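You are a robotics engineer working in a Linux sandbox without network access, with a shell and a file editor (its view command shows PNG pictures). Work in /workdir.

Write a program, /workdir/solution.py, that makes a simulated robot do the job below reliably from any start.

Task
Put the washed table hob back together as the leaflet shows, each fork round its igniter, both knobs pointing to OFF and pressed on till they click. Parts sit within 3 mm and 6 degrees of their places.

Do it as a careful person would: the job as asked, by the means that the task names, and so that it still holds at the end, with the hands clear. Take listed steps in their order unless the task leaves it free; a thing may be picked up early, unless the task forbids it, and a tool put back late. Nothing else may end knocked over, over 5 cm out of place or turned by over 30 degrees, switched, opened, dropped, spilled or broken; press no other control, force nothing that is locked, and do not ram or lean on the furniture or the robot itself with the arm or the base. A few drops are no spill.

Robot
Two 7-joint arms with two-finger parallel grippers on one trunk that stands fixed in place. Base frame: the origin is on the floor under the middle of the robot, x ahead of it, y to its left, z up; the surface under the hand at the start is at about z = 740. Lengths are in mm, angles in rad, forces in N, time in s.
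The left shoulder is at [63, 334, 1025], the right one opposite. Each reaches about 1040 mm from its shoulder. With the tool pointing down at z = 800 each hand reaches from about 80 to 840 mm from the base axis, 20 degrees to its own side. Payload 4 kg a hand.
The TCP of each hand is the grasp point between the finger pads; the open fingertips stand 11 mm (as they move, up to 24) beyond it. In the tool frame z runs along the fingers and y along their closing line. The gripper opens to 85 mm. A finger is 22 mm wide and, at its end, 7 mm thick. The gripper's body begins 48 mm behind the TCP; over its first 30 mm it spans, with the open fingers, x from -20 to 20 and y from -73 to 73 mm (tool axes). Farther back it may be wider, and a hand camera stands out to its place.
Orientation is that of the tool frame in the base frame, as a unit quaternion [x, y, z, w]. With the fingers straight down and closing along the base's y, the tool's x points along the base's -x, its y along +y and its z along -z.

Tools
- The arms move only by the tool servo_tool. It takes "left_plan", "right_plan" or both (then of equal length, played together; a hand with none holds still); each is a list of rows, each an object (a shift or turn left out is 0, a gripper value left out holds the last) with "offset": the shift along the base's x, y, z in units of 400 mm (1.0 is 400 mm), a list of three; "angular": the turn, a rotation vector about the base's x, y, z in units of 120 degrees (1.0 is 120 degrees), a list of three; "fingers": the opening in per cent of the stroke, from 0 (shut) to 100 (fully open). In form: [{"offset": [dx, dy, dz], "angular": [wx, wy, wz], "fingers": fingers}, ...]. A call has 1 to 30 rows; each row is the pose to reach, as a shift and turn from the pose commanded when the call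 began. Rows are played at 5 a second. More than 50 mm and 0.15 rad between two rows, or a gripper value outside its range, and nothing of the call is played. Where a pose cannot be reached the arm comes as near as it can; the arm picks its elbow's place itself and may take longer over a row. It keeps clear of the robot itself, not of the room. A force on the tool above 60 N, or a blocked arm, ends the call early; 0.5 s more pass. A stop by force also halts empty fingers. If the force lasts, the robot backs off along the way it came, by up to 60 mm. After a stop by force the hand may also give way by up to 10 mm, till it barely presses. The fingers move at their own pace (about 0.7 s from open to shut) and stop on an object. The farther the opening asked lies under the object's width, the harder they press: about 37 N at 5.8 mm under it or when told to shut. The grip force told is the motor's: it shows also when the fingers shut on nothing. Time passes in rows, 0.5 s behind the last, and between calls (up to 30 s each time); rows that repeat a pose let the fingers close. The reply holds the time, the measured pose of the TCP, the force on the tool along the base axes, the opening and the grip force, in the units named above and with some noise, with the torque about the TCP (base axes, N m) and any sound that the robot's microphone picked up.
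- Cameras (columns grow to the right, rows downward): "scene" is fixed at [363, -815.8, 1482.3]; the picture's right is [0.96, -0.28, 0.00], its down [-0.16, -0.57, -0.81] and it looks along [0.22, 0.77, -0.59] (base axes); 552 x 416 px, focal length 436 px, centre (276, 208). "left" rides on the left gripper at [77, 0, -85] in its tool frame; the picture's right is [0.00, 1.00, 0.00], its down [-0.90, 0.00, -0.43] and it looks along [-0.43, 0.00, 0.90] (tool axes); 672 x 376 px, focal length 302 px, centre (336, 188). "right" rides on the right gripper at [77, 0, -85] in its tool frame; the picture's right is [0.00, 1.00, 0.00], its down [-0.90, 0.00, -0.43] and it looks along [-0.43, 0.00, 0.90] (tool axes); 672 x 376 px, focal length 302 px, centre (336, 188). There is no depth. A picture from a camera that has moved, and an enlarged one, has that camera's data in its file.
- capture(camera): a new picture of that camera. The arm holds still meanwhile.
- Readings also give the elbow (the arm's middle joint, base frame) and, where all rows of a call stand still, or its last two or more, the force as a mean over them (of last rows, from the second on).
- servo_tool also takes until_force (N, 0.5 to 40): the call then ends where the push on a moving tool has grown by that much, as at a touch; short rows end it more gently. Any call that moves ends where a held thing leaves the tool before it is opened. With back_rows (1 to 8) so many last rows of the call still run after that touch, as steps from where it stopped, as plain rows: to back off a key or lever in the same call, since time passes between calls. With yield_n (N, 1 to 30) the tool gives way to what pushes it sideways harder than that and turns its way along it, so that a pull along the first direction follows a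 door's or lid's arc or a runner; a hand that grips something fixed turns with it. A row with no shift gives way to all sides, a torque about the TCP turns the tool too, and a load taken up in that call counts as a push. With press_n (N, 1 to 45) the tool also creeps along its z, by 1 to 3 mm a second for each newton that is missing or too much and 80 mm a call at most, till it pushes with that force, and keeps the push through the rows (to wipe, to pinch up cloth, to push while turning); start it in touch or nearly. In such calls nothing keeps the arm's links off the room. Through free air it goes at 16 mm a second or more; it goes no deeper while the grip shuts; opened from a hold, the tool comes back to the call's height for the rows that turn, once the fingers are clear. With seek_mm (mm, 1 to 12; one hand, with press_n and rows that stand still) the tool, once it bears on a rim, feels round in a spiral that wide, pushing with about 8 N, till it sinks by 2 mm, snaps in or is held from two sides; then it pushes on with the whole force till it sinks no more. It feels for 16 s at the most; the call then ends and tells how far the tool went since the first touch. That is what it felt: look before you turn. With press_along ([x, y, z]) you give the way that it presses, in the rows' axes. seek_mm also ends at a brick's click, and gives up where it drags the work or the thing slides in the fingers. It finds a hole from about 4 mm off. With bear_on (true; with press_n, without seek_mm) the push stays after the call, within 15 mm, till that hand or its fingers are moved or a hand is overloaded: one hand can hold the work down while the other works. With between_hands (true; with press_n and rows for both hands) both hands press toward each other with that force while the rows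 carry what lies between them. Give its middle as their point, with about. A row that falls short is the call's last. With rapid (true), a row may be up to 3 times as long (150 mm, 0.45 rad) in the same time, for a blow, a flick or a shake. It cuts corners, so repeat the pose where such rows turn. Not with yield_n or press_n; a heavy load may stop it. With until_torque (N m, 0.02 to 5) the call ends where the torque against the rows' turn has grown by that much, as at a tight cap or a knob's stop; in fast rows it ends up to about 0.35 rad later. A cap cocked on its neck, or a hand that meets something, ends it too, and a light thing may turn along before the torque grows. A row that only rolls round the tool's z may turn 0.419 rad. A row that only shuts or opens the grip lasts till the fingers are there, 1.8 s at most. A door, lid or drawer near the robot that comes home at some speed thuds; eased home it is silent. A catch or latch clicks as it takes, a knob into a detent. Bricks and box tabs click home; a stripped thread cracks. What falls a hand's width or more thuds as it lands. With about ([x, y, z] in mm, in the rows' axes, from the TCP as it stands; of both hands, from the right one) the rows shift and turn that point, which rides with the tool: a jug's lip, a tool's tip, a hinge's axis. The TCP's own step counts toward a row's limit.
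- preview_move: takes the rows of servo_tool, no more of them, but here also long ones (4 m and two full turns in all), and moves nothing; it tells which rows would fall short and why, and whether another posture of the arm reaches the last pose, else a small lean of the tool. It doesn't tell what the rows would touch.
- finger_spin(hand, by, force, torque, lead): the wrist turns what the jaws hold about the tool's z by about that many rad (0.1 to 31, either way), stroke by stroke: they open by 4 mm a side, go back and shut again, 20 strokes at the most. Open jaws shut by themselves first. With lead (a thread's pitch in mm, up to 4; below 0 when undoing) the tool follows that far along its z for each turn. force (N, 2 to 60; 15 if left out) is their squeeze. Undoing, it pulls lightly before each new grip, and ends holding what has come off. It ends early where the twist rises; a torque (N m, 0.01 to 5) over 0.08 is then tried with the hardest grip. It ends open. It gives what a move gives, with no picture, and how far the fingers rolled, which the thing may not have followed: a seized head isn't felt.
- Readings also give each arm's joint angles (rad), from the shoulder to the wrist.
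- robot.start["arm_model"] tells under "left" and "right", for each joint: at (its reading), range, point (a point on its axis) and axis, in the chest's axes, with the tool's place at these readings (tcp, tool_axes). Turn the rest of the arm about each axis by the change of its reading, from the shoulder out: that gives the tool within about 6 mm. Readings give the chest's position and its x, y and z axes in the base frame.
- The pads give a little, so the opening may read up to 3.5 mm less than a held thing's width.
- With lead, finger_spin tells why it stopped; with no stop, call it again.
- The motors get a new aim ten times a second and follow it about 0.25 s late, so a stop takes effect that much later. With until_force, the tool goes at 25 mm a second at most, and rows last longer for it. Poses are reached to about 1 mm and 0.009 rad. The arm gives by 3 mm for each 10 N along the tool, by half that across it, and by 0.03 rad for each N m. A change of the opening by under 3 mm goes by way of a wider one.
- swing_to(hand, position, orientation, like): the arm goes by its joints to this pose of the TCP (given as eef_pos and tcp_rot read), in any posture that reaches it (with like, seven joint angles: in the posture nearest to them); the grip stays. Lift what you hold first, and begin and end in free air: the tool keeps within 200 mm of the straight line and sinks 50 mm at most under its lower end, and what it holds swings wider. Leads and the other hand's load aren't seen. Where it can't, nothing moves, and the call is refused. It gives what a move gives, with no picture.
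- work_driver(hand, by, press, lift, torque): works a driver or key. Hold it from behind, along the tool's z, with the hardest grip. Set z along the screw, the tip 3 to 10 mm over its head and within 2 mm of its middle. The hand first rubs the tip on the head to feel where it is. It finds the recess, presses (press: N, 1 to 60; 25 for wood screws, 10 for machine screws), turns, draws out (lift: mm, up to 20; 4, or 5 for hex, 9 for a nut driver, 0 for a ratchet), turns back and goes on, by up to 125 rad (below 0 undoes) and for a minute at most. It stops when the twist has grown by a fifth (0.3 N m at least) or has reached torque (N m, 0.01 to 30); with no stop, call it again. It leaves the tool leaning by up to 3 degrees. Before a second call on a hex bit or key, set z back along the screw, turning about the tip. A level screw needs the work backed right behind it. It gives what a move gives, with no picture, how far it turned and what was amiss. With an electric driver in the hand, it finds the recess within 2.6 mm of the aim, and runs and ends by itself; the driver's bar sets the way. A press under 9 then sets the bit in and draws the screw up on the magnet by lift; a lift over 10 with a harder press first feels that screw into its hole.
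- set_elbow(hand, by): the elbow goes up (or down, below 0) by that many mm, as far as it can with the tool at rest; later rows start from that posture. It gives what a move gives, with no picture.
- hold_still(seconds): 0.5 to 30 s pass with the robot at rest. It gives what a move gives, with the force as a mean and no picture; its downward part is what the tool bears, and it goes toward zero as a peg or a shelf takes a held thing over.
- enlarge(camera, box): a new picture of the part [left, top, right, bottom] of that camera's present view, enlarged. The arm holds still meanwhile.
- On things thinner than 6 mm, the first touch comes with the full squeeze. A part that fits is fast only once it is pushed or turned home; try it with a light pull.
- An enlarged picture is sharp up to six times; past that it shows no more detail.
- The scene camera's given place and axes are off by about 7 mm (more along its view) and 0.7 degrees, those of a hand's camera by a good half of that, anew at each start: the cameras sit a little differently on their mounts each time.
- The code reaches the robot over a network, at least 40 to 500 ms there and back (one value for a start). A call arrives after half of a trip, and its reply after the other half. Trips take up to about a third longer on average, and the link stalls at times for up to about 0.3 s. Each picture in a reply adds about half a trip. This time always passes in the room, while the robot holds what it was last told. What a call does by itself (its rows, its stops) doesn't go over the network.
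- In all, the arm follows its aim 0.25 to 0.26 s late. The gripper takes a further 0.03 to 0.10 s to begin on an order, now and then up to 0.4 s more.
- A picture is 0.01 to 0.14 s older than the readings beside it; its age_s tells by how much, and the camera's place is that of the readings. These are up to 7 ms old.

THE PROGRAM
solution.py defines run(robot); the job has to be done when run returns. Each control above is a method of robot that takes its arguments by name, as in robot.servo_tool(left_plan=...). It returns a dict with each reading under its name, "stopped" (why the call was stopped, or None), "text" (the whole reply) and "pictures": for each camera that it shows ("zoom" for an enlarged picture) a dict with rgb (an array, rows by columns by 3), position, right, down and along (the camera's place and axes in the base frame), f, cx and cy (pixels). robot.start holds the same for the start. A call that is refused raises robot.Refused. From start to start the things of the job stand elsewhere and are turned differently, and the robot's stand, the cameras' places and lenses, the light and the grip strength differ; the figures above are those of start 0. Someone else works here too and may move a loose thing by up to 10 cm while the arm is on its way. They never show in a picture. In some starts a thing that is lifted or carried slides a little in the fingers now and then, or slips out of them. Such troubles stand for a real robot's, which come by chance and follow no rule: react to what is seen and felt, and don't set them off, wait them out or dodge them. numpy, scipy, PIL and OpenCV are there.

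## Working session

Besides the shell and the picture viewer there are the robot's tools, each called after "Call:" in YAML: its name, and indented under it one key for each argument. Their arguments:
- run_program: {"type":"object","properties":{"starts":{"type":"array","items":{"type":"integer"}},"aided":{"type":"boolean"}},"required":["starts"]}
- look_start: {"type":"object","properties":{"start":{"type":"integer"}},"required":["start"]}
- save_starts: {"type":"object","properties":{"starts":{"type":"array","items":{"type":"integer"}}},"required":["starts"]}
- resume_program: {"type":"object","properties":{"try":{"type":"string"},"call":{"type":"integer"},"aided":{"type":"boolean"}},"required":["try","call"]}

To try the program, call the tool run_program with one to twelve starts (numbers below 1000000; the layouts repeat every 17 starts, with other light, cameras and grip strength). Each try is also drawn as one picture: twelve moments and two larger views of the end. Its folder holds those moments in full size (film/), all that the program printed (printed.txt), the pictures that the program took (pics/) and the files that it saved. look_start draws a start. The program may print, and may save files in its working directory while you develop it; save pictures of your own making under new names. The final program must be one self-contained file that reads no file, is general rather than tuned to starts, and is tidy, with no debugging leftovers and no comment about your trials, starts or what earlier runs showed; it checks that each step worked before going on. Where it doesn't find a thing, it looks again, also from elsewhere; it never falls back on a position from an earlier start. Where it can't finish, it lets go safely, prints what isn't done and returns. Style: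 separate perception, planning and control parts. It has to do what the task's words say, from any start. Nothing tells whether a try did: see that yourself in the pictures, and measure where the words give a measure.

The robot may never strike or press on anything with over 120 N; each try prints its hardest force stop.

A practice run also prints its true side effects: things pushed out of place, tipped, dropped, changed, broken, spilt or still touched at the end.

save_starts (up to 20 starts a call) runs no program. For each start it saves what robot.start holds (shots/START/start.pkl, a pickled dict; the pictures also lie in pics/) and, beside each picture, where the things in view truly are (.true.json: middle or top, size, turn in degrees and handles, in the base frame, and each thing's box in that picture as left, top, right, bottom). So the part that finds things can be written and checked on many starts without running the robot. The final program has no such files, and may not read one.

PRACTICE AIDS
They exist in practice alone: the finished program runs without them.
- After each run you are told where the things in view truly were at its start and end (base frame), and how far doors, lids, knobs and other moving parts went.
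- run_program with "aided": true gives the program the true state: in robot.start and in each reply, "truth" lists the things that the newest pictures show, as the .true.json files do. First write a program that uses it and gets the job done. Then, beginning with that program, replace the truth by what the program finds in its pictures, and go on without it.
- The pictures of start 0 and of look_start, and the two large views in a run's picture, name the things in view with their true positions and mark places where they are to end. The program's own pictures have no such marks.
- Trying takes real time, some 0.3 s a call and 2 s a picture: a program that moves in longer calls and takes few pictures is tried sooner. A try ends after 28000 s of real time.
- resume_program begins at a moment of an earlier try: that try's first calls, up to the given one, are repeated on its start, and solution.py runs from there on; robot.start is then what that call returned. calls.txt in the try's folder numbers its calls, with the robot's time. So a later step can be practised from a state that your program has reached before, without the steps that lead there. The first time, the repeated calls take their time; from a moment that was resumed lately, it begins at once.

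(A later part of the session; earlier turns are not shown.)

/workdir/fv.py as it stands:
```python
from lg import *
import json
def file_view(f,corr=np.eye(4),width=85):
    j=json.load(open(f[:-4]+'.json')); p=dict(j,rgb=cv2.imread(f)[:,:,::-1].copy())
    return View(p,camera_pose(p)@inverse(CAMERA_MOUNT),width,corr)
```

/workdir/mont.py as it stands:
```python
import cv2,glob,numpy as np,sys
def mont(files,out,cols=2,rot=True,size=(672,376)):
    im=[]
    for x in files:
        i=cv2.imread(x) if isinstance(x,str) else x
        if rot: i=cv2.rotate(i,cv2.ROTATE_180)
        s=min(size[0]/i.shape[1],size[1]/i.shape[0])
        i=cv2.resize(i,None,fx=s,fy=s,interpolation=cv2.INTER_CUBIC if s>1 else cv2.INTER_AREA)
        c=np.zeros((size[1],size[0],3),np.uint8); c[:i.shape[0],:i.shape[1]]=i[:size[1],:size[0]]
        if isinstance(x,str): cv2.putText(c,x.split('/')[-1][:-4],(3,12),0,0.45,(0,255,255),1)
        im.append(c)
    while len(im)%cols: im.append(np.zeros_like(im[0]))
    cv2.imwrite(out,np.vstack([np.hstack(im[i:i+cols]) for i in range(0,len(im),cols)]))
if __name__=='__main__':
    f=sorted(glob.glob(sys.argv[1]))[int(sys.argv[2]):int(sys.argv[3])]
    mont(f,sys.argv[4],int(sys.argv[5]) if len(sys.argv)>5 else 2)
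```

Call:
run_program:
  starts: [111,112,113,114,115,116,117,118,119,120,121,122]

```text
start 111: the program ran to its end; ended at 516 s after 278 calls; force stops 0; side effects: none; picture: runs/041_start111/film.png
truly, at the start (base frame, mm): table hob middle [713.0, 133.0, 780.0], turned -89.0 degrees; drip pan middle [509.0, 616.0, 745.0], turned 52.0 degrees; large burner head middle [595.0, 410.0, 751.0], turned -179.0 degrees; large flame ring middle [494.0, 276.0, 745.0], turned 80.0 degrees; large flame cover middle [385.0, 381.0, 747.0], turned -68.0 degrees; pan support middle [805.0, 561.0, 770.0], turned -110.0 degrees; drip pan middle [560.0, -248.0, 745.0], turned -172.0 degrees; small burner head middle [417.0, -113.0, 751.0], turned -69.0 degrees; small flame ring middle [417.0, 187.0, 745.0], turned -7.0 degrees; small flame cover middle [453.0, 90.0, 747.0], turned -105.0 degrees; pan support middle [821.0, -192.0, 770.0], turned -178.0 degrees; hob knob middle [537.0, 141.0, 754.0], turned -168.0 degrees; hob knob middle [532.0, 34.0, 754.0], turned -74.0 degrees
truly, at the end (base frame, mm): table hob middle [713.0, 133.0, 780.0], turned -89.0 degrees; drip pan middle [729.0, 236.0, 795.0], turned 5.0 degrees; large burner head middle [723.0, 235.0, 808.0], turned -90.0 degrees; large flame ring middle [729.0, 236.0, 821.0], turned 76.0 degrees; large flame cover middle [729.0, 236.0, 828.0], turned -81.0 degrees; pan support middle [729.0, 237.0, 820.0], turned -89.0 degrees; drip pan middle [734.0, 32.0, 795.0], turned -170.0 degrees; small burner head middle [726.0, 31.0, 808.0], turned -88.0 degrees; small flame cover middle [733.0, 32.0, 828.0], turned -89.0 degrees; pan support middle [733.0, 32.0, 820.0], turned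 -179.0 degrees; hob knob middle [610.0, 171.0, 806.0], turned -89.0 degrees; hob knob middle [612.0, 91.0, 806.0], turned -89.0 degrees
The hob is put together.

start 112: the program ran to its end; ended at 529 s after 318 calls; force stops 0; side effects: none; picture: runs/041_start112/film.png
truly, at the start (base frame, mm): table hob middle [648.0, 173.0, 780.0], turned -94.0 degrees; drip pan middle [398.0, 614.0, 745.0], turned 178.0 degrees; large burner head middle [317.0, 347.0, 751.0], turned -37.0 degrees; large flame ring middle [326.0, 81.0, 745.0], turned 91.0 degrees; large flame cover middle [350.0, 190.0, 747.0], turned 130.0 degrees; pan support middle [592.0, 612.0, 770.0], turned 180.0 degrees; drip pan middle [416.0, -247.0, 745.0], turned 13.0 degrees; small burner head middle [531.0, -96.0, 751.0], turned 51.0 degrees; small flame ring middle [424.0, 62.0, 745.0], turned 94.0 degrees; small flame cover middle [456.0, 222.0, 747.0], turned -105.0 degrees; pan support middle [712.0, -231.0, 770.0], turned 109.0 degrees; hob knob middle [460.0, 415.0, 754.0], turned 119.0 degrees; hob knob middle [438.0, -39.0, 754.0], turned 131.0 degrees
truly, at the end (base frame, mm): table hob middle [648.0, 173.0, 780.0], turned -94.0 degrees; drip pan middle [673.0, 274.0, 795.0], turned 112.0 degrees; large burner head middle [667.0, 274.0, 808.0], turned -93.0 degrees; large flame ring middle [672.0, 274.0, 821.0], turned 161.0 degrees; large flame cover middle [673.0, 274.0, 828.0], turned 156.0 degrees; pan support middle [673.0, 273.0, 820.0], turned 86.0 degrees; drip pan middle [660.0, 70.0, 795.0], turned 9.0 degrees; small burner head middle [652.0, 71.0, 808.0], turned -94.0 degrees; small flame cover middle [661.0, 70.0, 828.0], turned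 -109.0 degrees; pan support middle [660.0, 70.0, 820.0], turned 176.0 degrees; hob knob middle [549.0, 219.0, 806.0], turned -93.0 degrees; hob knob middle [544.0, 140.0, 806.0], turned -94.0 degrees
large burner head: stopped in row 4 (left hand): the held thing left the tool; the commanded pose is now the measured one
small flame cover: stopped in row 7 (left hand): the held thing left the tool; the commanded pose is now the measured one
The hob is put together.

start 113: the program ran to its end; ended at 557 s after 273 calls; force stops 0; side effects: none; picture: runs/041_start113/film.png
truly, at the start (base frame, mm): table hob middle [686.0, 91.0, 780.0], turned -95.0 degrees; drip pan middle [399.0, 514.0, 745.0], turned 144.0 degrees; large burner head middle [359.0, 229.0, 751.0], turned -93.0 degrees; large flame ring middle [474.0, 267.0, 745.0], turned -60.0 degrees; large flame cover middle [430.0, 131.0, 747.0], turned 98.0 degrees; pan support middle [665.0, 444.0, 770.0], turned -78.0 degrees; drip pan middle [498.0, -309.0, 745.0], turned 150.0 degrees; small burner head middle [424.0, 26.0, 751.0], turned -70.0 degrees; small flame ring middle [338.0, 123.0, 745.0], turned 8.0 degrees; small flame cover middle [361.0, -79.0, 747.0], turned -96.0 degrees; pan support middle [761.0, -265.0, 770.0], turned -86.0 degrees; hob knob middle [410.0, 365.0, 754.0], turned 174.0 degrees; hob knob middle [484.0, -134.0, 754.0], turned -75.0 degrees
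truly, at the end (base frame, mm): table hob middle [686.0, 91.0, 780.0], turned -95.0 degrees; drip pan middle [713.0, 192.0, 795.0], turned 80.0 degrees; large burner head middle [707.0, 192.0, 808.0], turned -95.0 degrees; large flame ring middle [712.0, 191.0, 821.0], turned -64.0 degrees; large flame cover middle [713.0, 191.0, 828.0], turned 153.0 degrees; pan support middle [713.0, 192.0, 820.0], turned -94.0 degrees; drip pan middle [696.0, -12.0, 795.0], turned 179.0 degrees; small burner head middle [687.0, -11.0, 808.0], turned -94.0 degrees; small flame cover middle [695.0, -13.0, 828.0], turned -55.0 degrees; pan support middle [695.0, -11.0, 820.0], turned -95.0 degrees; hob knob middle [588.0, 139.0, 806.0], turned -95.0 degrees; hob knob middle [581.0, 59.0, 806.0], turned -95.0 degrees
The hob is put together.

start 114: the program ran to its end; ended at 578 s after 306 calls; force stops 0; side effects: none; picture: runs/041_start114/film.png
truly, at the start (base frame, mm): table hob middle [713.0, 65.0, 780.0], turned -84.0 degrees; drip pan middle [448.0, 525.0, 745.0], turned 17.0 degrees; large burner head middle [393.0, 295.0, 751.0], turned -120.0 degrees; large flame ring middle [373.0, 179.0, 745.0], turned 171.0 degrees; large flame cover middle [403.0, 50.0, 747.0], turned 121.0 degrees; pan support middle [756.0, 420.0, 770.0], turned 10.0 degrees; drip pan middle [468.0, -317.0, 745.0], turned -150.0 degrees; small burner head middle [488.0, -66.0, 751.0], turned 76.0 degrees; small flame ring middle [332.0, -66.0, 745.0], turned -101.0 degrees; small flame cover middle [481.0, 230.0, 747.0], turned 83.0 degrees; pan support middle [723.0, -307.0, 770.0], turned 111.0 degrees; hob knob middle [501.0, 327.0, 754.0], turned -81.0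 degrees; hob knob middle [406.0, -148.0, 754.0], turned -52.0 degrees
truly, at the end (base frame, mm): table hob middle [713.0, 65.0, 780.0], turned -84.0 degrees; drip pan middle [719.0, 169.0, 795.0], turned -20.0 degrees; large burner head middle [714.0, 169.0, 808.0], turned -84.0 degrees; large flame ring middle [719.0, 169.0, 821.0], turned 170.0 degrees; large flame cover middle [719.0, 168.0, 828.0], turned 162.0 degrees; pan support middle [719.0, 169.0, 820.0], turned 6.0 degrees; drip pan middle [742.0, -34.0, 795.0], turned -156.0 degrees; small burner head middle [734.0, -35.0, 808.0], turned -83.0 degrees; small flame ring middle [742.0, -34.0, 821.0], turned -54.0 degrees; small flame cover middle [743.0, -34.0, 828.0], turned 60.0 degrees; pan support middle [742.0, -34.0, 820.0], turned -173.0 degrees; hob knob middle [607.0, 94.0, 806.0], turned -83.0 degrees; hob knob middle [616.0, 14.0, 806.0], turned -84.0 degrees
pan support: the fingers are 0.0 mm apart instead of 6.6
The hob is put together.

start 115: the program ran to its end; ended at 493 s after 280 calls; force stops 0; side effects: none; picture: runs/041_start115/film.png
truly, at the start (base frame, mm): table hob middle [718.0, 49.0, 780.0], turned -84.0 degrees; drip pan middle [503.0, 556.0, 745.0], turned 114.0 degrees; large burner head middle [570.0, 358.0, 751.0], turned -90.0 degrees; large flame ring middle [488.0, 195.0, 745.0], turned 28.0 degrees; large flame cover middle [503.0, 58.0, 747.0], turned -131.0 degrees; pan support middle [813.0, 404.0, 770.0], turned 20.0 degrees; drip pan middle [457.0, -404.0, 745.0], turned 126.0 degrees; small burner head middle [397.0, -174.0, 751.0], turned 78.0 degrees; small flame ring middle [501.0, -113.0, 745.0], turned -109.0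 degrees; small flame cover middle [405.0, 59.0, 747.0], turned 102.0 degrees; pan support middle [823.0, -323.0, 770.0], turned -120.0 degrees; hob knob middle [388.0, 247.0, 754.0], turned -4.0 degrees; hob knob middle [342.0, -9.0, 754.0], turned -78.0 degrees
truly, at the end (base frame, mm): table hob middle [718.0, 49.0, 780.0], turned -84.0 degrees; drip pan middle [726.0, 153.0, 795.0], turned 62.0 degrees; large burner head middle [721.0, 152.0, 808.0], turned -85.0 degrees; large flame ring middle [726.0, 153.0, 821.0], turned 36.0 degrees; large flame cover middle [726.0, 152.0, 828.0], turned -95.0 degrees; pan support middle [726.0, 153.0, 820.0], turned 6.0 degrees; drip pan middle [747.0, -50.0, 795.0], turned 146.0 degrees; small burner head middle [739.0, -52.0, 808.0], turned -83.0 degrees; small flame cover middle [746.0, -52.0, 828.0], turned 63.0 degrees; pan support middle [747.0, -50.0, 820.0], turned -84.0 degrees; hob knob middle [613.0, 78.0, 806.0], turned -84.0 degrees; hob knob middle [621.0, -1.0, 806.0], turned -84.0 degrees
The hob is put together.

start 116: the program ran to its end; ended at 595 s after 361 calls; force stops 0; side effects: none; picture: runs/041_start116/film.png
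truly, at the start (base frame, mm): table hob middle [658.0, 77.0, 780.0], turned 93.0 degrees; drip pan middle [454.0, 437.0, 745.0], turned 98.0 degrees; large burner head middle [430.0, 289.0, 751.0], turned -75.0 degrees; large flame ring middle [406.0, -120.0, 745.0], turned 176.0 degrees; large flame cover middle [376.0, 42.0, 747.0], turned -147.0 degrees; pan support middle [742.0, 406.0, 770.0], turned 5.0 degrees; drip pan middle [385.0, -354.0, 745.0], turned 22.0 degrees; small burner head middle [545.0, -273.0, 751.0], turned -88.0 degrees; small flame ring middle [433.0, 144.0, 745.0], turned -4.0 degrees; small flame cover middle [311.0, -116.0, 747.0], turned -11.0 degrees; pan support middle [715.0, -297.0, 770.0], turned 112.0 degrees; hob knob middle [291.0, 163.0, 754.0], turned -91.0 degrees; hob knob middle [459.0, -38.0, 754.0], turned 125.0 degrees
truly, at the end (base frame, mm): table hob middle [658.0, 77.0, 780.0], turned 93.0 degrees; drip pan middle [635.0, 178.0, 795.0], turned 37.0 degrees; large burner head middle [651.0, -25.0, 808.0], turned 93.0 degrees; large flame ring middle [645.0, -25.0, 821.0], turned -162.0 degrees; large flame cover middle [646.0, -25.0, 828.0], turned -144.0 degrees; pan support middle [634.0, 178.0, 820.0], turned -87.0 degrees; drip pan middle [646.0, -26.0, 795.0], turned 23.0 degrees; small burner head middle [643.0, 179.0, 808.0], turned 93.0 degrees; small flame ring middle [634.0, 179.0, 821.0], turned 3.0 degrees; small flame cover middle [633.0, 178.0, 828.0], turned 5.0 degrees; pan support middle [646.0, -26.0, 820.0], turned 93.0 degrees; hob knob middle [762.0, 43.0, 806.0], turned 93.0 degrees; hob knob middle [758.0, 123.0, 806.0], turned 93.0 degrees
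pan support: stopped in row 8 (right hand): the held thing left the tool; the commanded pose is now the measured one
pan support: the fingers are 0.0 mm apart instead of 6.6
pan support: stopped in row 8 (left hand): the held thing left the tool; the commanded pose is now the measured one
The hob is put together.

start 117: the program ran to its end; ended at 498 s after 263 calls; force stops 0; side effects: none; picture: runs/041_start117/film.png
truly, at the start (base frame, mm): table hob middle [696.0, 108.0, 780.0], turned -87.0 degrees; drip pan middle [547.0, 542.0, 745.0], turned 45.0 degrees; large burner head middle [359.0, 349.0, 751.0], turned -173.0 degrees; large flame ring middle [340.0, 265.0, 745.0], turned -177.0 degrees; large flame cover middle [470.0, 242.0, 747.0], turned -110.0 degrees; pan support middle [791.0, 469.0, 770.0], turned -160.0 degrees; drip pan middle [451.0, -280.0, 745.0], turned -61.0 degrees; small burner head middle [422.0, -116.0, 751.0], turned -134.0 degrees; small flame ring middle [444.0, 128.0, 745.0], turned -135.0 degrees; small flame cover middle [360.0, 57.0, 747.0], turned -69.0 degrees; pan support middle [805.0, -253.0, 770.0], turned -166.0 degrees; hob knob middle [465.0, 336.0, 754.0], turned -58.0 degrees; hob knob middle [640.0, -186.0, 754.0], turned 1.0 degrees
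truly, at the end (base frame, mm): table hob middle [696.0, 108.0, 780.0], turned -87.0 degrees; drip pan middle [707.0, 211.0, 795.0], turned 20.0 degrees; large burner head middle [703.0, 210.0, 808.0], turned -88.0 degrees; large flame ring middle [709.0, 210.0, 821.0], turned 168.0 degrees; large flame cover middle [709.0, 209.0, 828.0], turned -107.0 degrees; pan support middle [708.0, 211.0, 820.0], turned -176.0 degrees; drip pan middle [721.0, 7.0, 795.0], turned -54.0 degrees; small burner head middle [712.0, 6.0, 808.0], turned -86.0 degrees; small flame ring middle [721.0, 7.0, 821.0], turned -177.0 degrees; small flame cover middle [721.0, 7.0, 828.0], turned -110.0 degrees; pan support middle [720.0, 7.0, 820.0], turned -86.0 degrees; hob knob middle [592.0, 141.0, 806.0], turned -87.0 degrees
The hob is put together.

start 118: the program ran to its end; ended at 572 s after 309 calls; force stops 0; side effects: none; picture: runs/041_start118/film.png
truly, at the start (base frame, mm): table hob middle [687.0, 267.0, 780.0], turned -88.0 degrees; drip pan middle [530.0, 669.0, 745.0], turned -175.0 degrees; large burner head middle [485.0, 472.0, 751.0], turned -107.0 degrees; large flame ring middle [442.0, 126.0, 745.0], turned -85.0 degrees; large flame cover middle [332.0, 175.0, 747.0], turned -177.0 degrees; pan support middle [747.0, 715.0, 770.0], turned 112.0 degrees; drip pan middle [527.0, -232.0, 745.0], turned 2.0 degrees; small burner head middle [409.0, 24.0, 751.0], turned 13.0 degrees; small flame ring middle [375.0, 311.0, 745.0], turned -32.0 degrees; small flame cover middle [460.0, 244.0, 747.0], turned 115.0 degrees; pan support middle [878.0, -123.0, 770.0], turned 8.0 degrees; hob knob middle [825.0, 531.0, 754.0], turned 49.0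 degrees; hob knob middle [657.0, -37.0, 754.0], turned 143.0 degrees
truly, at the end (base frame, mm): table hob middle [687.0, 267.0, 780.0], turned -88.0 degrees; drip pan middle [701.0, 370.0, 795.0], turned 141.0 degrees; large burner head middle [695.0, 369.0, 808.0], turned -88.0 degrees; large flame ring middle [700.0, 370.0, 821.0], turned -57.0 degrees; large flame cover middle [701.0, 370.0, 828.0], turned -160.0 degrees; pan support middle [702.0, 369.0, 820.0], turned 2.0 degrees; drip pan middle [708.0, 166.0, 795.0], turned 51.0 degrees; small burner head middle [700.0, 165.0, 808.0], turned -88.0 degrees; small flame ring middle [709.0, 165.0, 821.0], turned -18.0 degrees; small flame cover middle [709.0, 165.0, 828.0], turned 150.0 degrees; pan support middle [708.0, 166.0, 820.0], turned 93.0 degrees; hob knob middle [584.0, 303.0, 806.0], turned -88.0 degrees; hob knob middle [587.0, 223.0, 806.0], turned -88.0 degrees
pan support: the fingers are 0.1 mm apart instead of 6.6
The hob is put together.

start 119: the program ran to its end; ended at 474 s after 262 calls; force stops 0; side effects: none; picture: runs/041_start119/film.png
truly, at the start (base frame, mm): table hob middle [728.0, 141.0, 780.0], turned -94.0 degrees; drip pan middle [565.0, 579.0, 745.0], turned -157.0 degrees; large burner head middle [494.0, 402.0, 751.0], turned -83.0 degrees; large flame ring middle [355.0, 361.0, 745.0], turned -172.0 degrees; large flame cover middle [431.0, 128.0, 747.0], turned -37.0 degrees; pan support middle [826.0, 529.0, 770.0], turned 48.0 degrees; drip pan middle [432.0, -181.0, 745.0], turned -132.0 degrees; small burner head middle [499.0, 280.0, 751.0], turned -137.0 degrees; small flame ring middle [503.0, 28.0, 745.0], turned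 -157.0 degrees; small flame cover middle [363.0, 233.0, 747.0], turned -115.0 degrees; pan support middle [846.0, -251.0, 770.0], turned 23.0 degrees; hob knob middle [348.0, 496.0, 754.0], turned 102.0 degrees; hob knob middle [693.0, -148.0, 754.0], turned -65.0 degrees
truly, at the end (base frame, mm): table hob middle [728.0, 141.0, 780.0], turned -94.0 degrees; drip pan middle [753.0, 241.0, 795.0], turned 168.0 degrees; large burner head middle [747.0, 241.0, 808.0], turned -94.0 degrees; large flame ring middle [753.0, 241.0, 821.0], turned 56.0 degrees; large flame cover middle [753.0, 241.0, 828.0], turned -27.0 degrees; pan support middle [754.0, 241.0, 820.0], turned 86.0 degrees; drip pan middle [738.0, 38.0, 795.0], turned -150.0 degrees; small burner head middle [730.0, 39.0, 808.0], turned -95.0 degrees; small flame cover middle [738.0, 38.0, 828.0], turned -30.0 degrees; pan support middle [739.0, 38.0, 820.0], turned 86.0 degrees; hob knob middle [629.0, 188.0, 806.0], turned -94.0 degrees; hob knob middle [623.0, 109.0, 806.0], turned -94.0 degrees
The hob is put together.

start 120: the program ran to its end; ended at 557 s after 316 calls; force stops 0; side effects: none; picture: runs/041_start120/film.png
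truly, at the start (base frame, mm): table hob middle [718.0, 32.0, 780.0], turned 82.0 degrees; drip pan middle [520.0, 469.0, 745.0], turned -14.0 degrees; large burner head middle [392.0, 264.0, 751.0], turned 154.0 degrees; large flame ring middle [571.0, 320.0, 745.0], turned -117.0 degrees; large flame cover middle [397.0, 166.0, 747.0], turned -98.0 degrees; pan support middle [754.0, 436.0, 770.0], turned -48.0 degrees; drip pan middle [473.0, -303.0, 745.0], turned -109.0 degrees; small burner head middle [479.0, -145.0, 751.0], turned 25.0 degrees; small flame ring middle [373.0, -6.0, 745.0], turned -74.0 degrees; small flame cover middle [434.0, 80.0, 747.0], turned 42.0 degrees; pan support middle [806.0, -372.0, 770.0], turned 116.0 degrees; hob knob middle [513.0, 171.0, 754.0], turned 106.0 degrees; hob knob middle [462.0, -2.0, 754.0], turned 172.0 degrees
truly, at the end (base frame, mm): table hob middle [718.0, 32.0, 780.0], turned 82.0 degrees; drip pan middle [716.0, 135.0, 795.0], turned -50.0 degrees; large burner head middle [691.0, -67.0, 808.0], turned 81.0 degrees; large flame ring middle [685.0, -67.0, 821.0], turned -159.0 degrees; large flame cover middle [686.0, -66.0, 828.0], turned -162.0 degrees; pan support middle [715.0, 136.0, 820.0], turned -99.0 degrees; drip pan middle [685.0, -67.0, 795.0], turned -87.0 degrees; small burner head middle [723.0, 134.0, 808.0], turned 82.0 degrees; small flame cover middle [714.0, 136.0, 828.0], turned 14.0 degrees; pan support middle [685.0, -67.0, 820.0], turned 172.0 degrees; hob knob middle [825.0, 56.0, 806.0], turned 82.0 degrees; hob knob middle [813.0, -23.0, 806.0], turned 81.0 degrees
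hob knob: the arm does not reach its pose
The hob is put together.

start 121: the program ran to its end; ended at 556 s after 295 calls; force stops 0; side effects: none; picture: runs/041_start121/film.png
truly, at the start (base frame, mm): table hob middle [707.0, 103.0, 780.0], turned -95.0 degrees; drip pan middle [484.0, 552.0, 745.0], turned -16.0 degrees; large burner head middle [399.0, 273.0, 751.0], turned 113.0 degrees; large flame ring middle [356.0, 122.0, 745.0], turned 89.0 degrees; large flame cover middle [475.0, 136.0, 747.0], turned 81.0 degrees; pan support middle [787.0, 485.0, 770.0], turned 70.0 degrees; drip pan middle [490.0, -344.0, 745.0], turned -137.0 degrees; small burner head middle [483.0, 8.0, 751.0], turned -83.0 degrees; small flame ring middle [552.0, -168.0, 745.0], turned -50.0 degrees; small flame cover middle [381.0, -142.0, 747.0], turned -86.0 degrees; pan support middle [728.0, -296.0, 770.0], turned 89.0 degrees; hob knob middle [557.0, 362.0, 754.0], turned 64.0 degrees; hob knob middle [342.0, 45.0, 754.0], turned 41.0 degrees
truly, at the end (base frame, mm): table hob middle [707.0, 103.0, 780.0], turned -95.0 degrees; drip pan middle [733.0, 204.0, 795.0], turned -69.0 degrees; large burner head middle [727.0, 203.0, 808.0], turned -95.0 degrees; large flame ring middle [733.0, 203.0, 821.0], turned 40.0 degrees; large flame cover middle [733.0, 203.0, 828.0], turned 80.0 degrees; pan support middle [733.0, 204.0, 820.0], turned -5.0 degrees; drip pan middle [716.0, 0.0, 795.0], turned -128.0 degrees; small burner head middle [707.0, 0.0, 808.0], turned -95.0 degrees; small flame ring middle [716.0, -1.0, 821.0], turned -45.0 degrees; small flame cover middle [716.0, -1.0, 828.0], turned -61.0 degrees; pan support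 middle [716.0, -1.0, 820.0], turned 85.0 degrees; hob knob middle [608.0, 151.0, 806.0], turned -95.0 degrees; hob knob middle [602.0, 71.0, 806.0], turned -94.0 degrees
drip pan: the fingers are 0.1 mm apart instead of 4.2
The hob is put together.

start 122: the program ran to its end; ended at 574 s after 287 calls; force stops 0; side effects: none; picture: runs/041_start122/film.png
truly, at the start (base frame, mm): table hob middle [702.0, 163.0, 780.0], turned -88.0 degrees; drip pan middle [498.0, 605.0, 745.0], turned 104.0 degrees; large burner head middle [420.0, 450.0, 751.0], turned 118.0 degrees; large flame ring middle [347.0, 245.0, 745.0], turned 158.0 degrees; large flame cover middle [443.0, 103.0, 747.0], turned 110.0 degrees; pan support middle [776.0, 566.0, 770.0], turned -22.0 degrees; drip pan middle [496.0, -313.0, 745.0], turned 102.0 degrees; small burner head middle [391.0, -44.0, 751.0], turned 62.0 degrees; small flame ring middle [513.0, 9.0, 745.0], turned 62.0 degrees; small flame cover middle [489.0, 303.0, 747.0], turned 101.0 degrees; pan support middle [858.0, -200.0, 770.0], turned -172.0 degrees; hob knob middle [605.0, 408.0, 754.0], turned 85.0 degrees; hob knob middle [484.0, -96.0, 754.0], turned -135.0 degrees
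truly, at the end (base frame, mm): table hob middle [702.0, 163.0, 780.0], turned -88.0 degrees; drip pan middle [717.0, 266.0, 795.0], turned 60.0 degrees; large burner head middle [711.0, 265.0, 808.0], turned -89.0 degrees; large flame ring middle [717.0, 265.0, 821.0], turned -178.0 degrees; large flame cover middle [717.0, 266.0, 828.0], turned 126.0 degrees; pan support middle [716.0, 266.0, 820.0], turned -88.0 degrees; drip pan middle [723.0, 62.0, 795.0], turned 120.0 degrees; small burner head middle [714.0, 62.0, 808.0], turned -89.0 degrees; small flame cover middle [722.0, 62.0, 828.0], turned 37.0 degrees; pan support middle [723.0, 62.0, 820.0], turned -178.0 degrees; hob knob middle [601.0, 120.0, 806.0], turned -88.0 degrees; hob knob middle [598.0, 200.0, 806.0], turned -88.0 degrees
small flame cover: stopped in row 9 (left hand): the held thing left the tool; the commanded pose is now the measured one
The hob is put together.
```

```bash
cd /workdir && md5sum solution.py final_v6.py runs/041_start1{11,22}/solution.py && grep -nE "open\(|pickle|truth|imwrite|imread|start [0-9]" solution.py; python3 -c "
from mont import mont
import glob,cv2
ims=[]
for s in range(111,123):
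    f=sorted(glob.glob('runs/041_start%d/pics/*.png'%s))[-3]
    i=cv2.rotate(cv2.imread(f),cv2.ROTATE_180); cv2.putText(i,str(s),(5,22),0,0.8,(0,255,255),2); ims.append(i)
mont(ims,'m041.png',3,rot=False,size=(600,336))
f=sorted(glob.glob('runs/041_start120/pics/*.png'))[-24:-8]
mont(f,'m120.png',4,size=(420,235))
"
```

```text
065f11075adadbf987a12b705a0d3b81  solution.py
065f11075adadbf987a12b705a0d3b81  final_v6.py
065f11075adadbf987a12b705a0d3b81  runs/041_start111/solution.py
065f11075adadbf987a12b705a0d3b81  runs/041_start122/solution.py
```

View /workdir/m041.png

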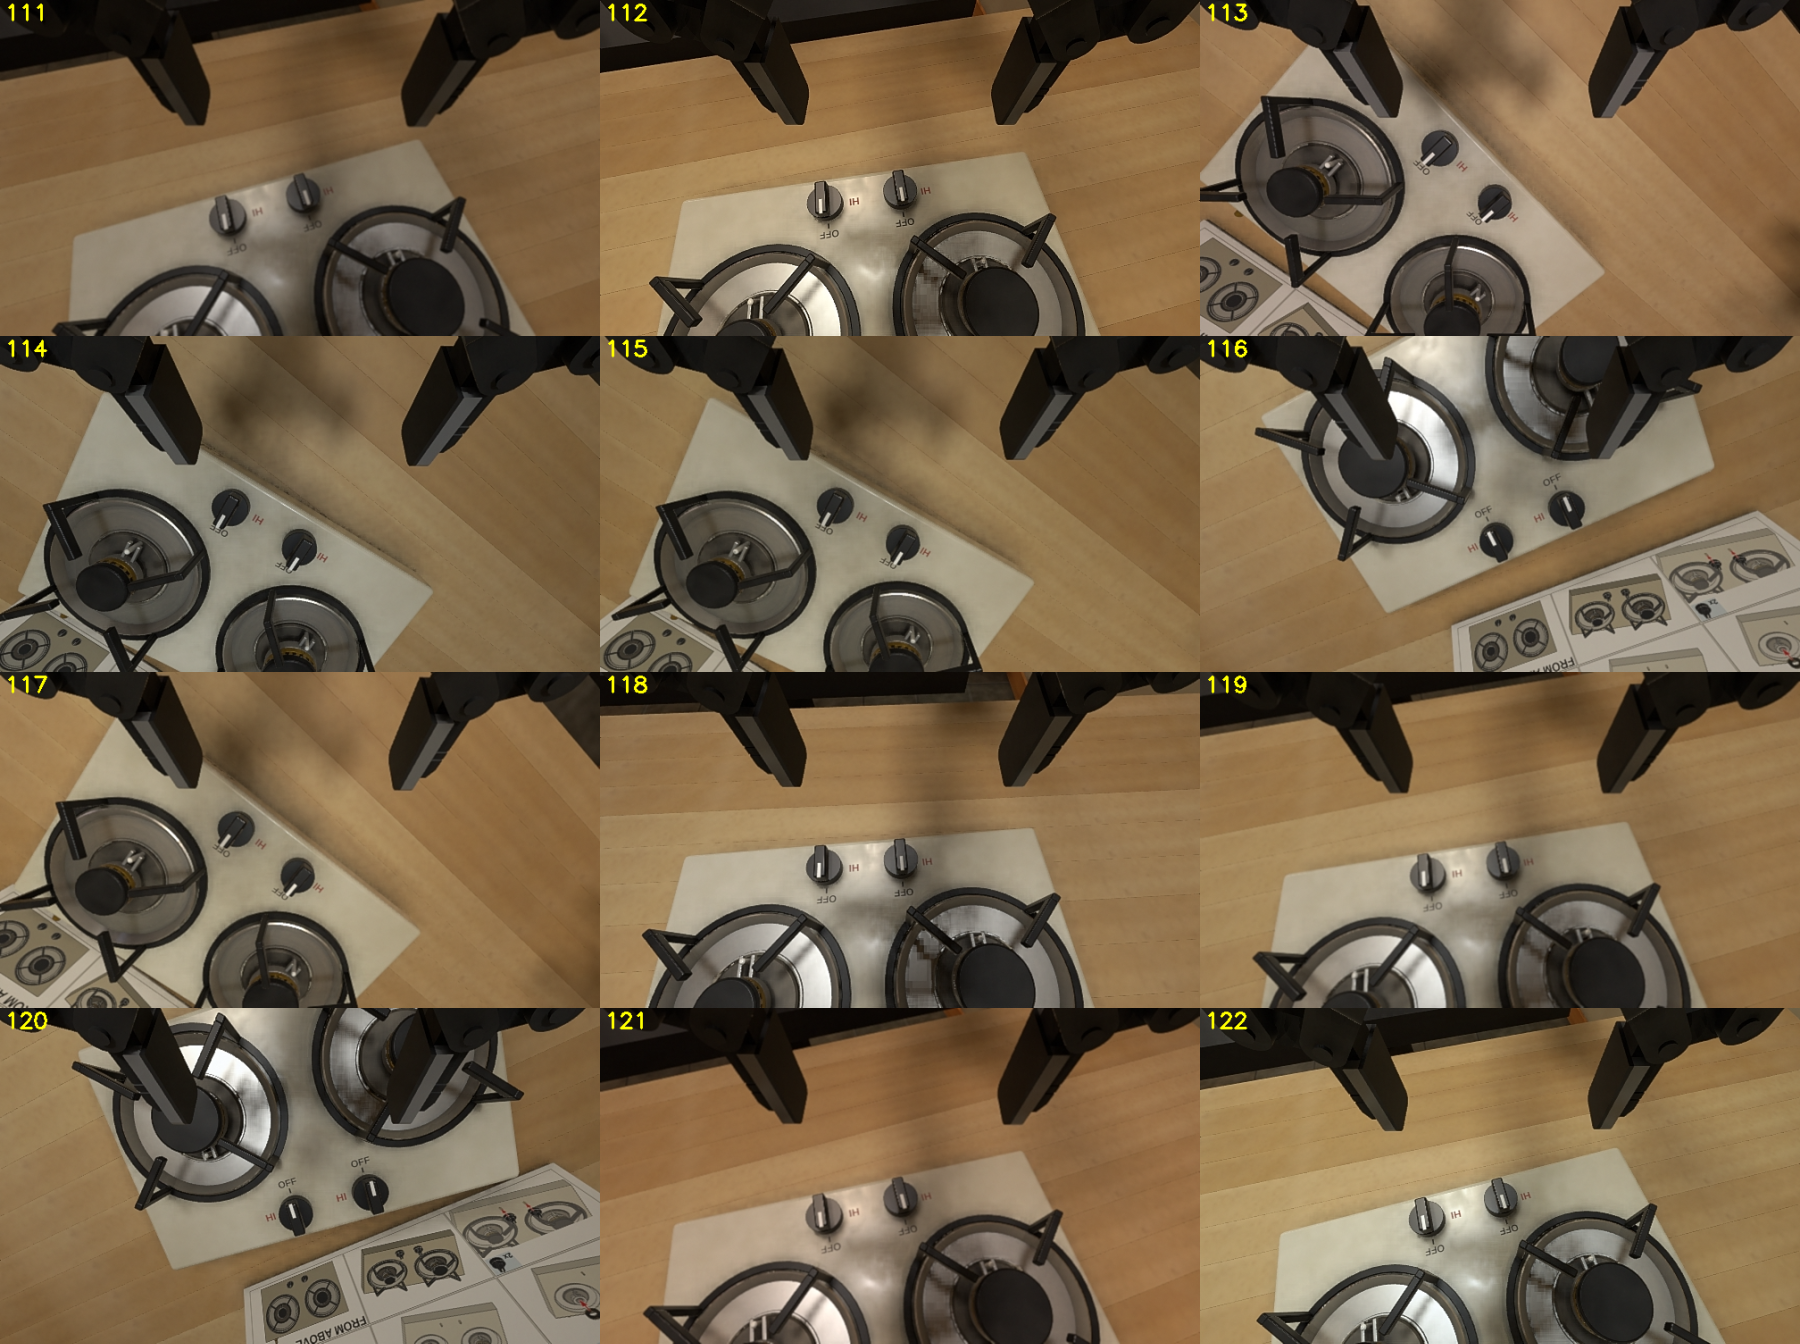

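View /workdir/m120.png

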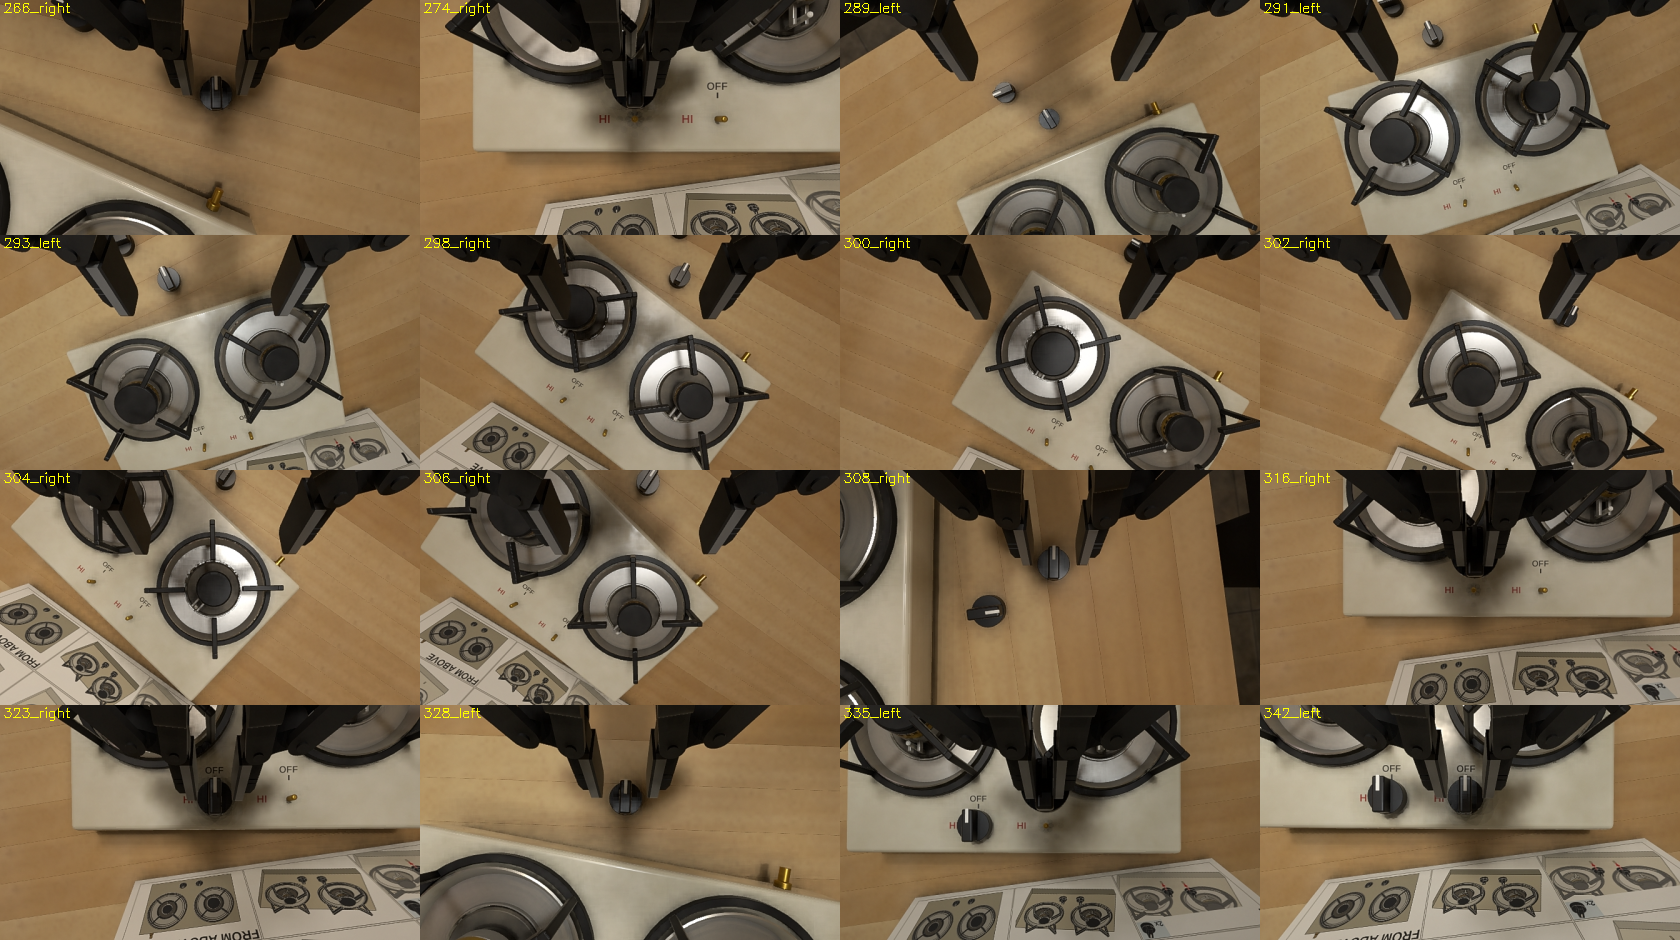

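```bash
cd /workdir && python3 endm.py $(ls runs | grep ^041)
```

```text
041_start111 ['large cover 0.8 q0.96', 'large support 1.3 q0.93 h0.0', 'small cover 0.1 q1.00', 'small support 0.3 q0.93 h0.0']
041_start112 ['large cover 0.3 q1.09', 'large support 0.6 q1.03 h0.0', 'small cover 0.6 q1.17', 'small support 0.3 q1.03 h-0.7']
041_start113 ['large cover 0.8 q1.03', 'large support 0.6 q1.00 h0.6', 'small cover 1.3 q1.04', 'small support 1.1 q0.99 h0.0']
041_start114 ['large cover 1.1 q1.09', 'large support 0.9 q1.00 h0.0', 'small cover 0.3 q1.07', 'small support 0.6 q1.00 h0.7']
041_start115 ['large cover 0.2 q1.08', 'large support 0.8 q1.00 h0.5', 'small cover 1.2 q1.08', 'small support 0.2 q1.00 h0.0']
041_start116 ['large cover 0.8 q1.09', 'large support 0.4 q0.99 h0.1', 'small cover 1.0 q1.04', 'small support 0.7 q0.98 h-0.2']
041_start117 ['large cover 2.2 q1.03', 'large support 0.4 q0.98 h0.2', 'small cover 1.0 q1.01', 'small support 0.6 q0.98 h0.1']
041_start118 ['large cover 0.2 q1.09', 'large support 0.8 q0.98 h-0.0', 'small cover 0.8 q1.07', 'small support 0.5 q0.99 h0.5']
041_start119 ['large cover 1.5 q1.02', 'large support 1.5 q1.01 h0.0', 'small cover 0.7 q1.00', 'small support 0.6 q0.92 h-0.3']
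041_start120 ['large cover 0.3 q1.12', 'large support 0.6 q1.02 h-0.1', 'small cover 0.8 q1.13', 'small support 0.3 q1.00 h-0.2']
041_start121 ['large cover 1.9 q1.07', 'large support 1.4 q1.03 h0.1', 'small cover 0.8 q1.05', 'small support 0.4 q0.92 h-0.1']
041_start122 ['large cover 0.7 q1.05', 'large support 0.4 q1.02 h0.1', 'small cover 0.8 q1.10', 'small support 0.5 q1.02 h-0.0']
```

```bash
cd /workdir && python3 -c "
from mont import mont
import glob,cv2
ims=[]
for s in range(111,123):
    f=sorted(glob.glob('runs/041_start%d/pics/*.png'%s))[-5]
    i=cv2.rotate(cv2.imread(f),cv2.ROTATE_180)[40:376,90:590].copy(); cv2.putText(i,str(s),(5,22),0,0.8,(0,255,255),2); ims.append(i)
mont(ims,'m041b.png',3,rot=False,size=(600,403))
"
```

```text
(no output)
```

View /workdir/m041b.png

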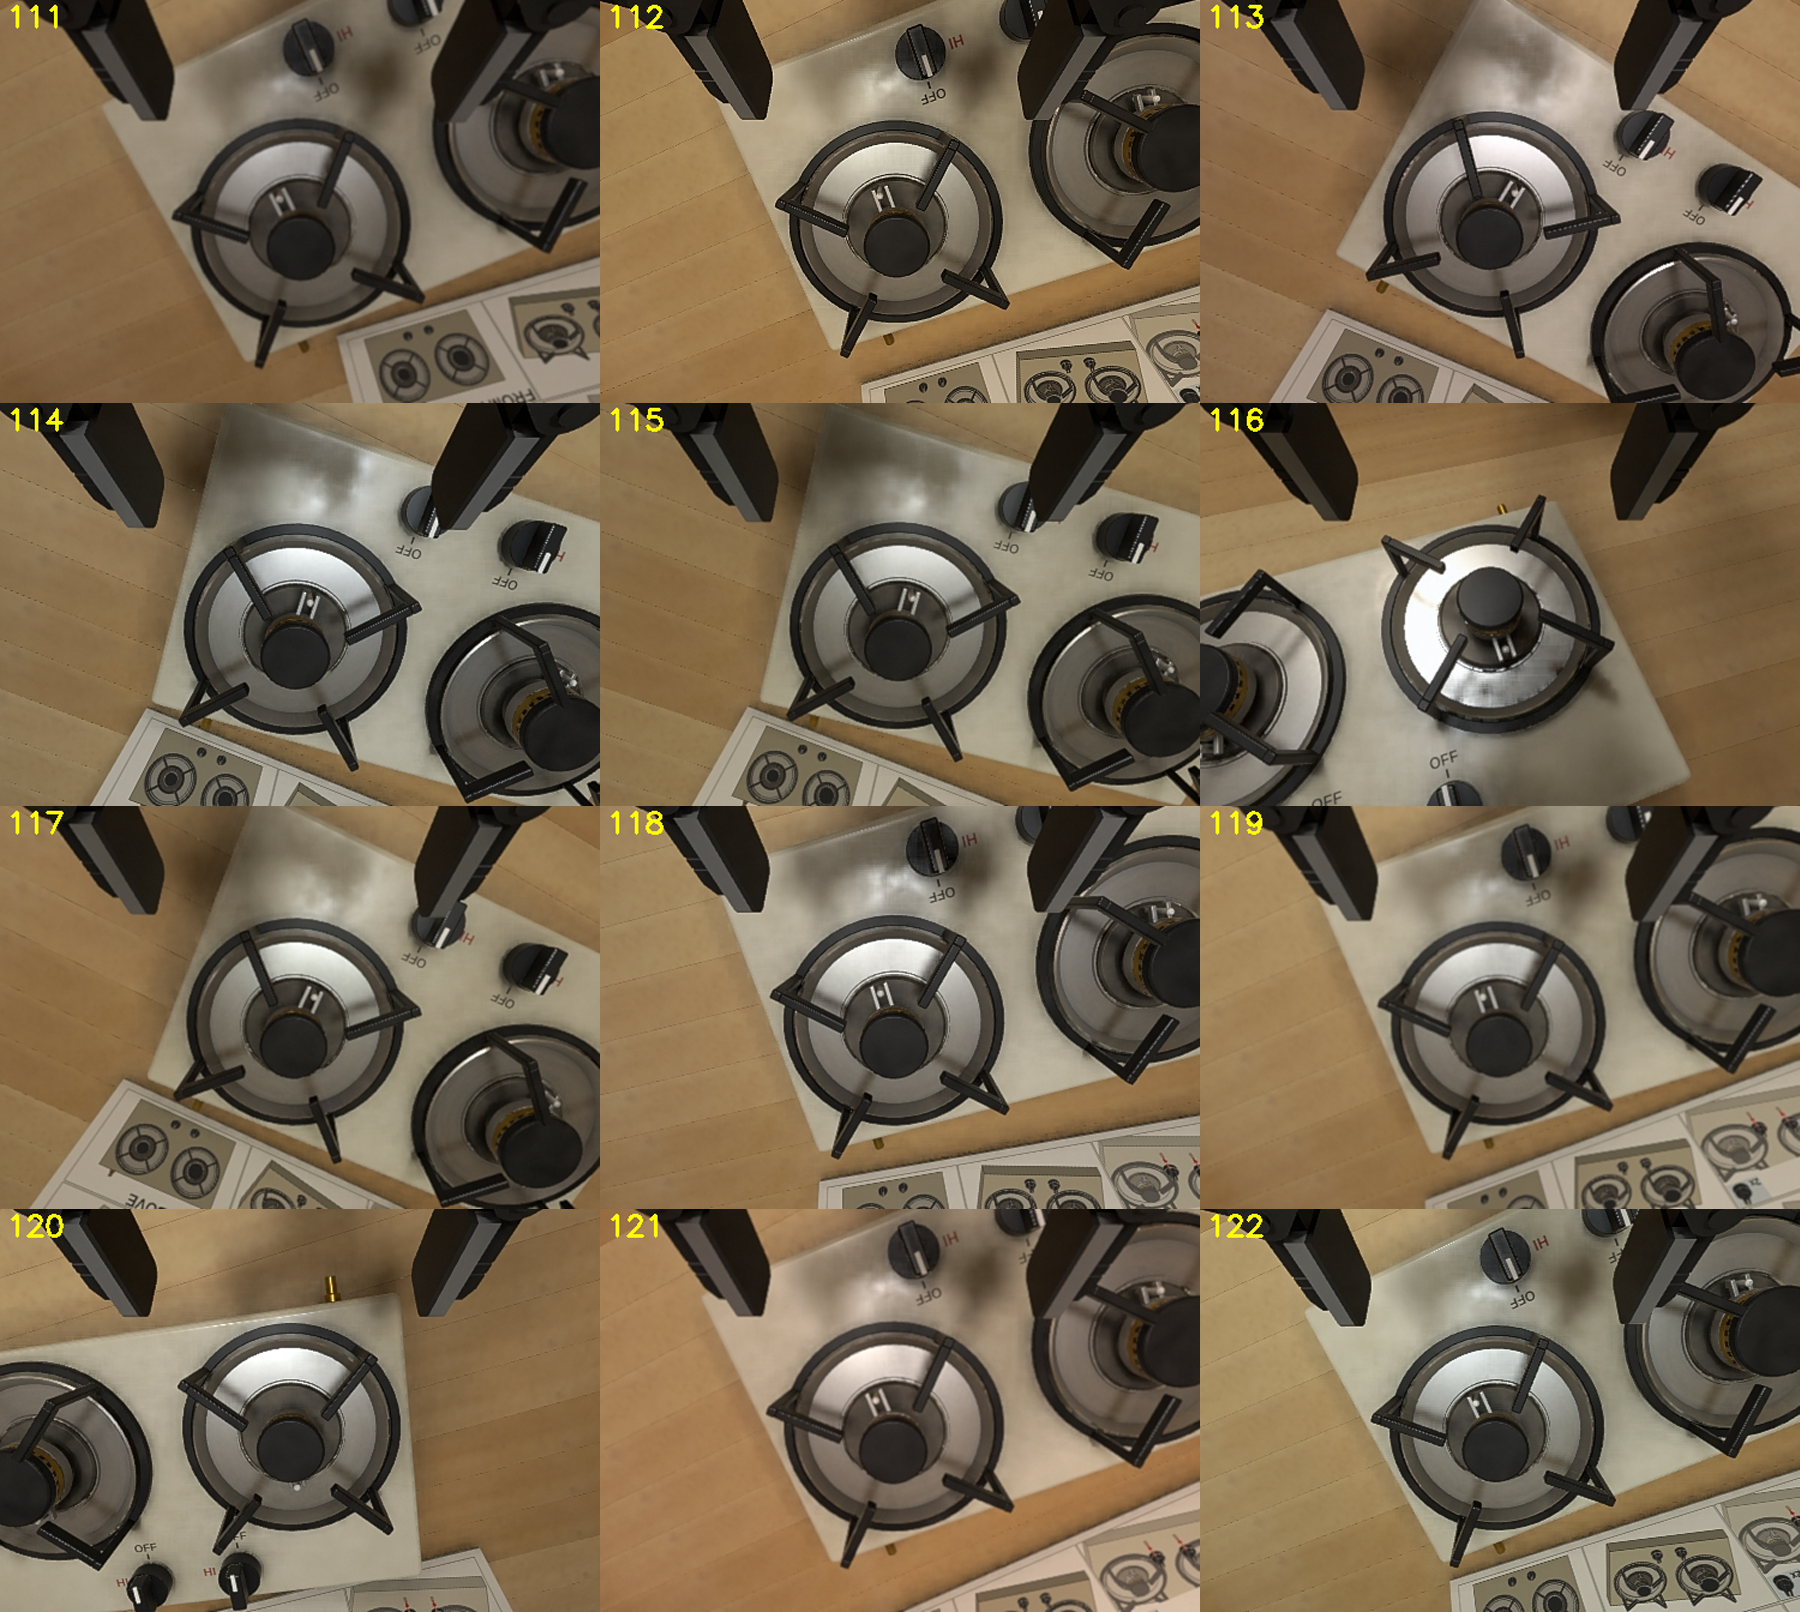

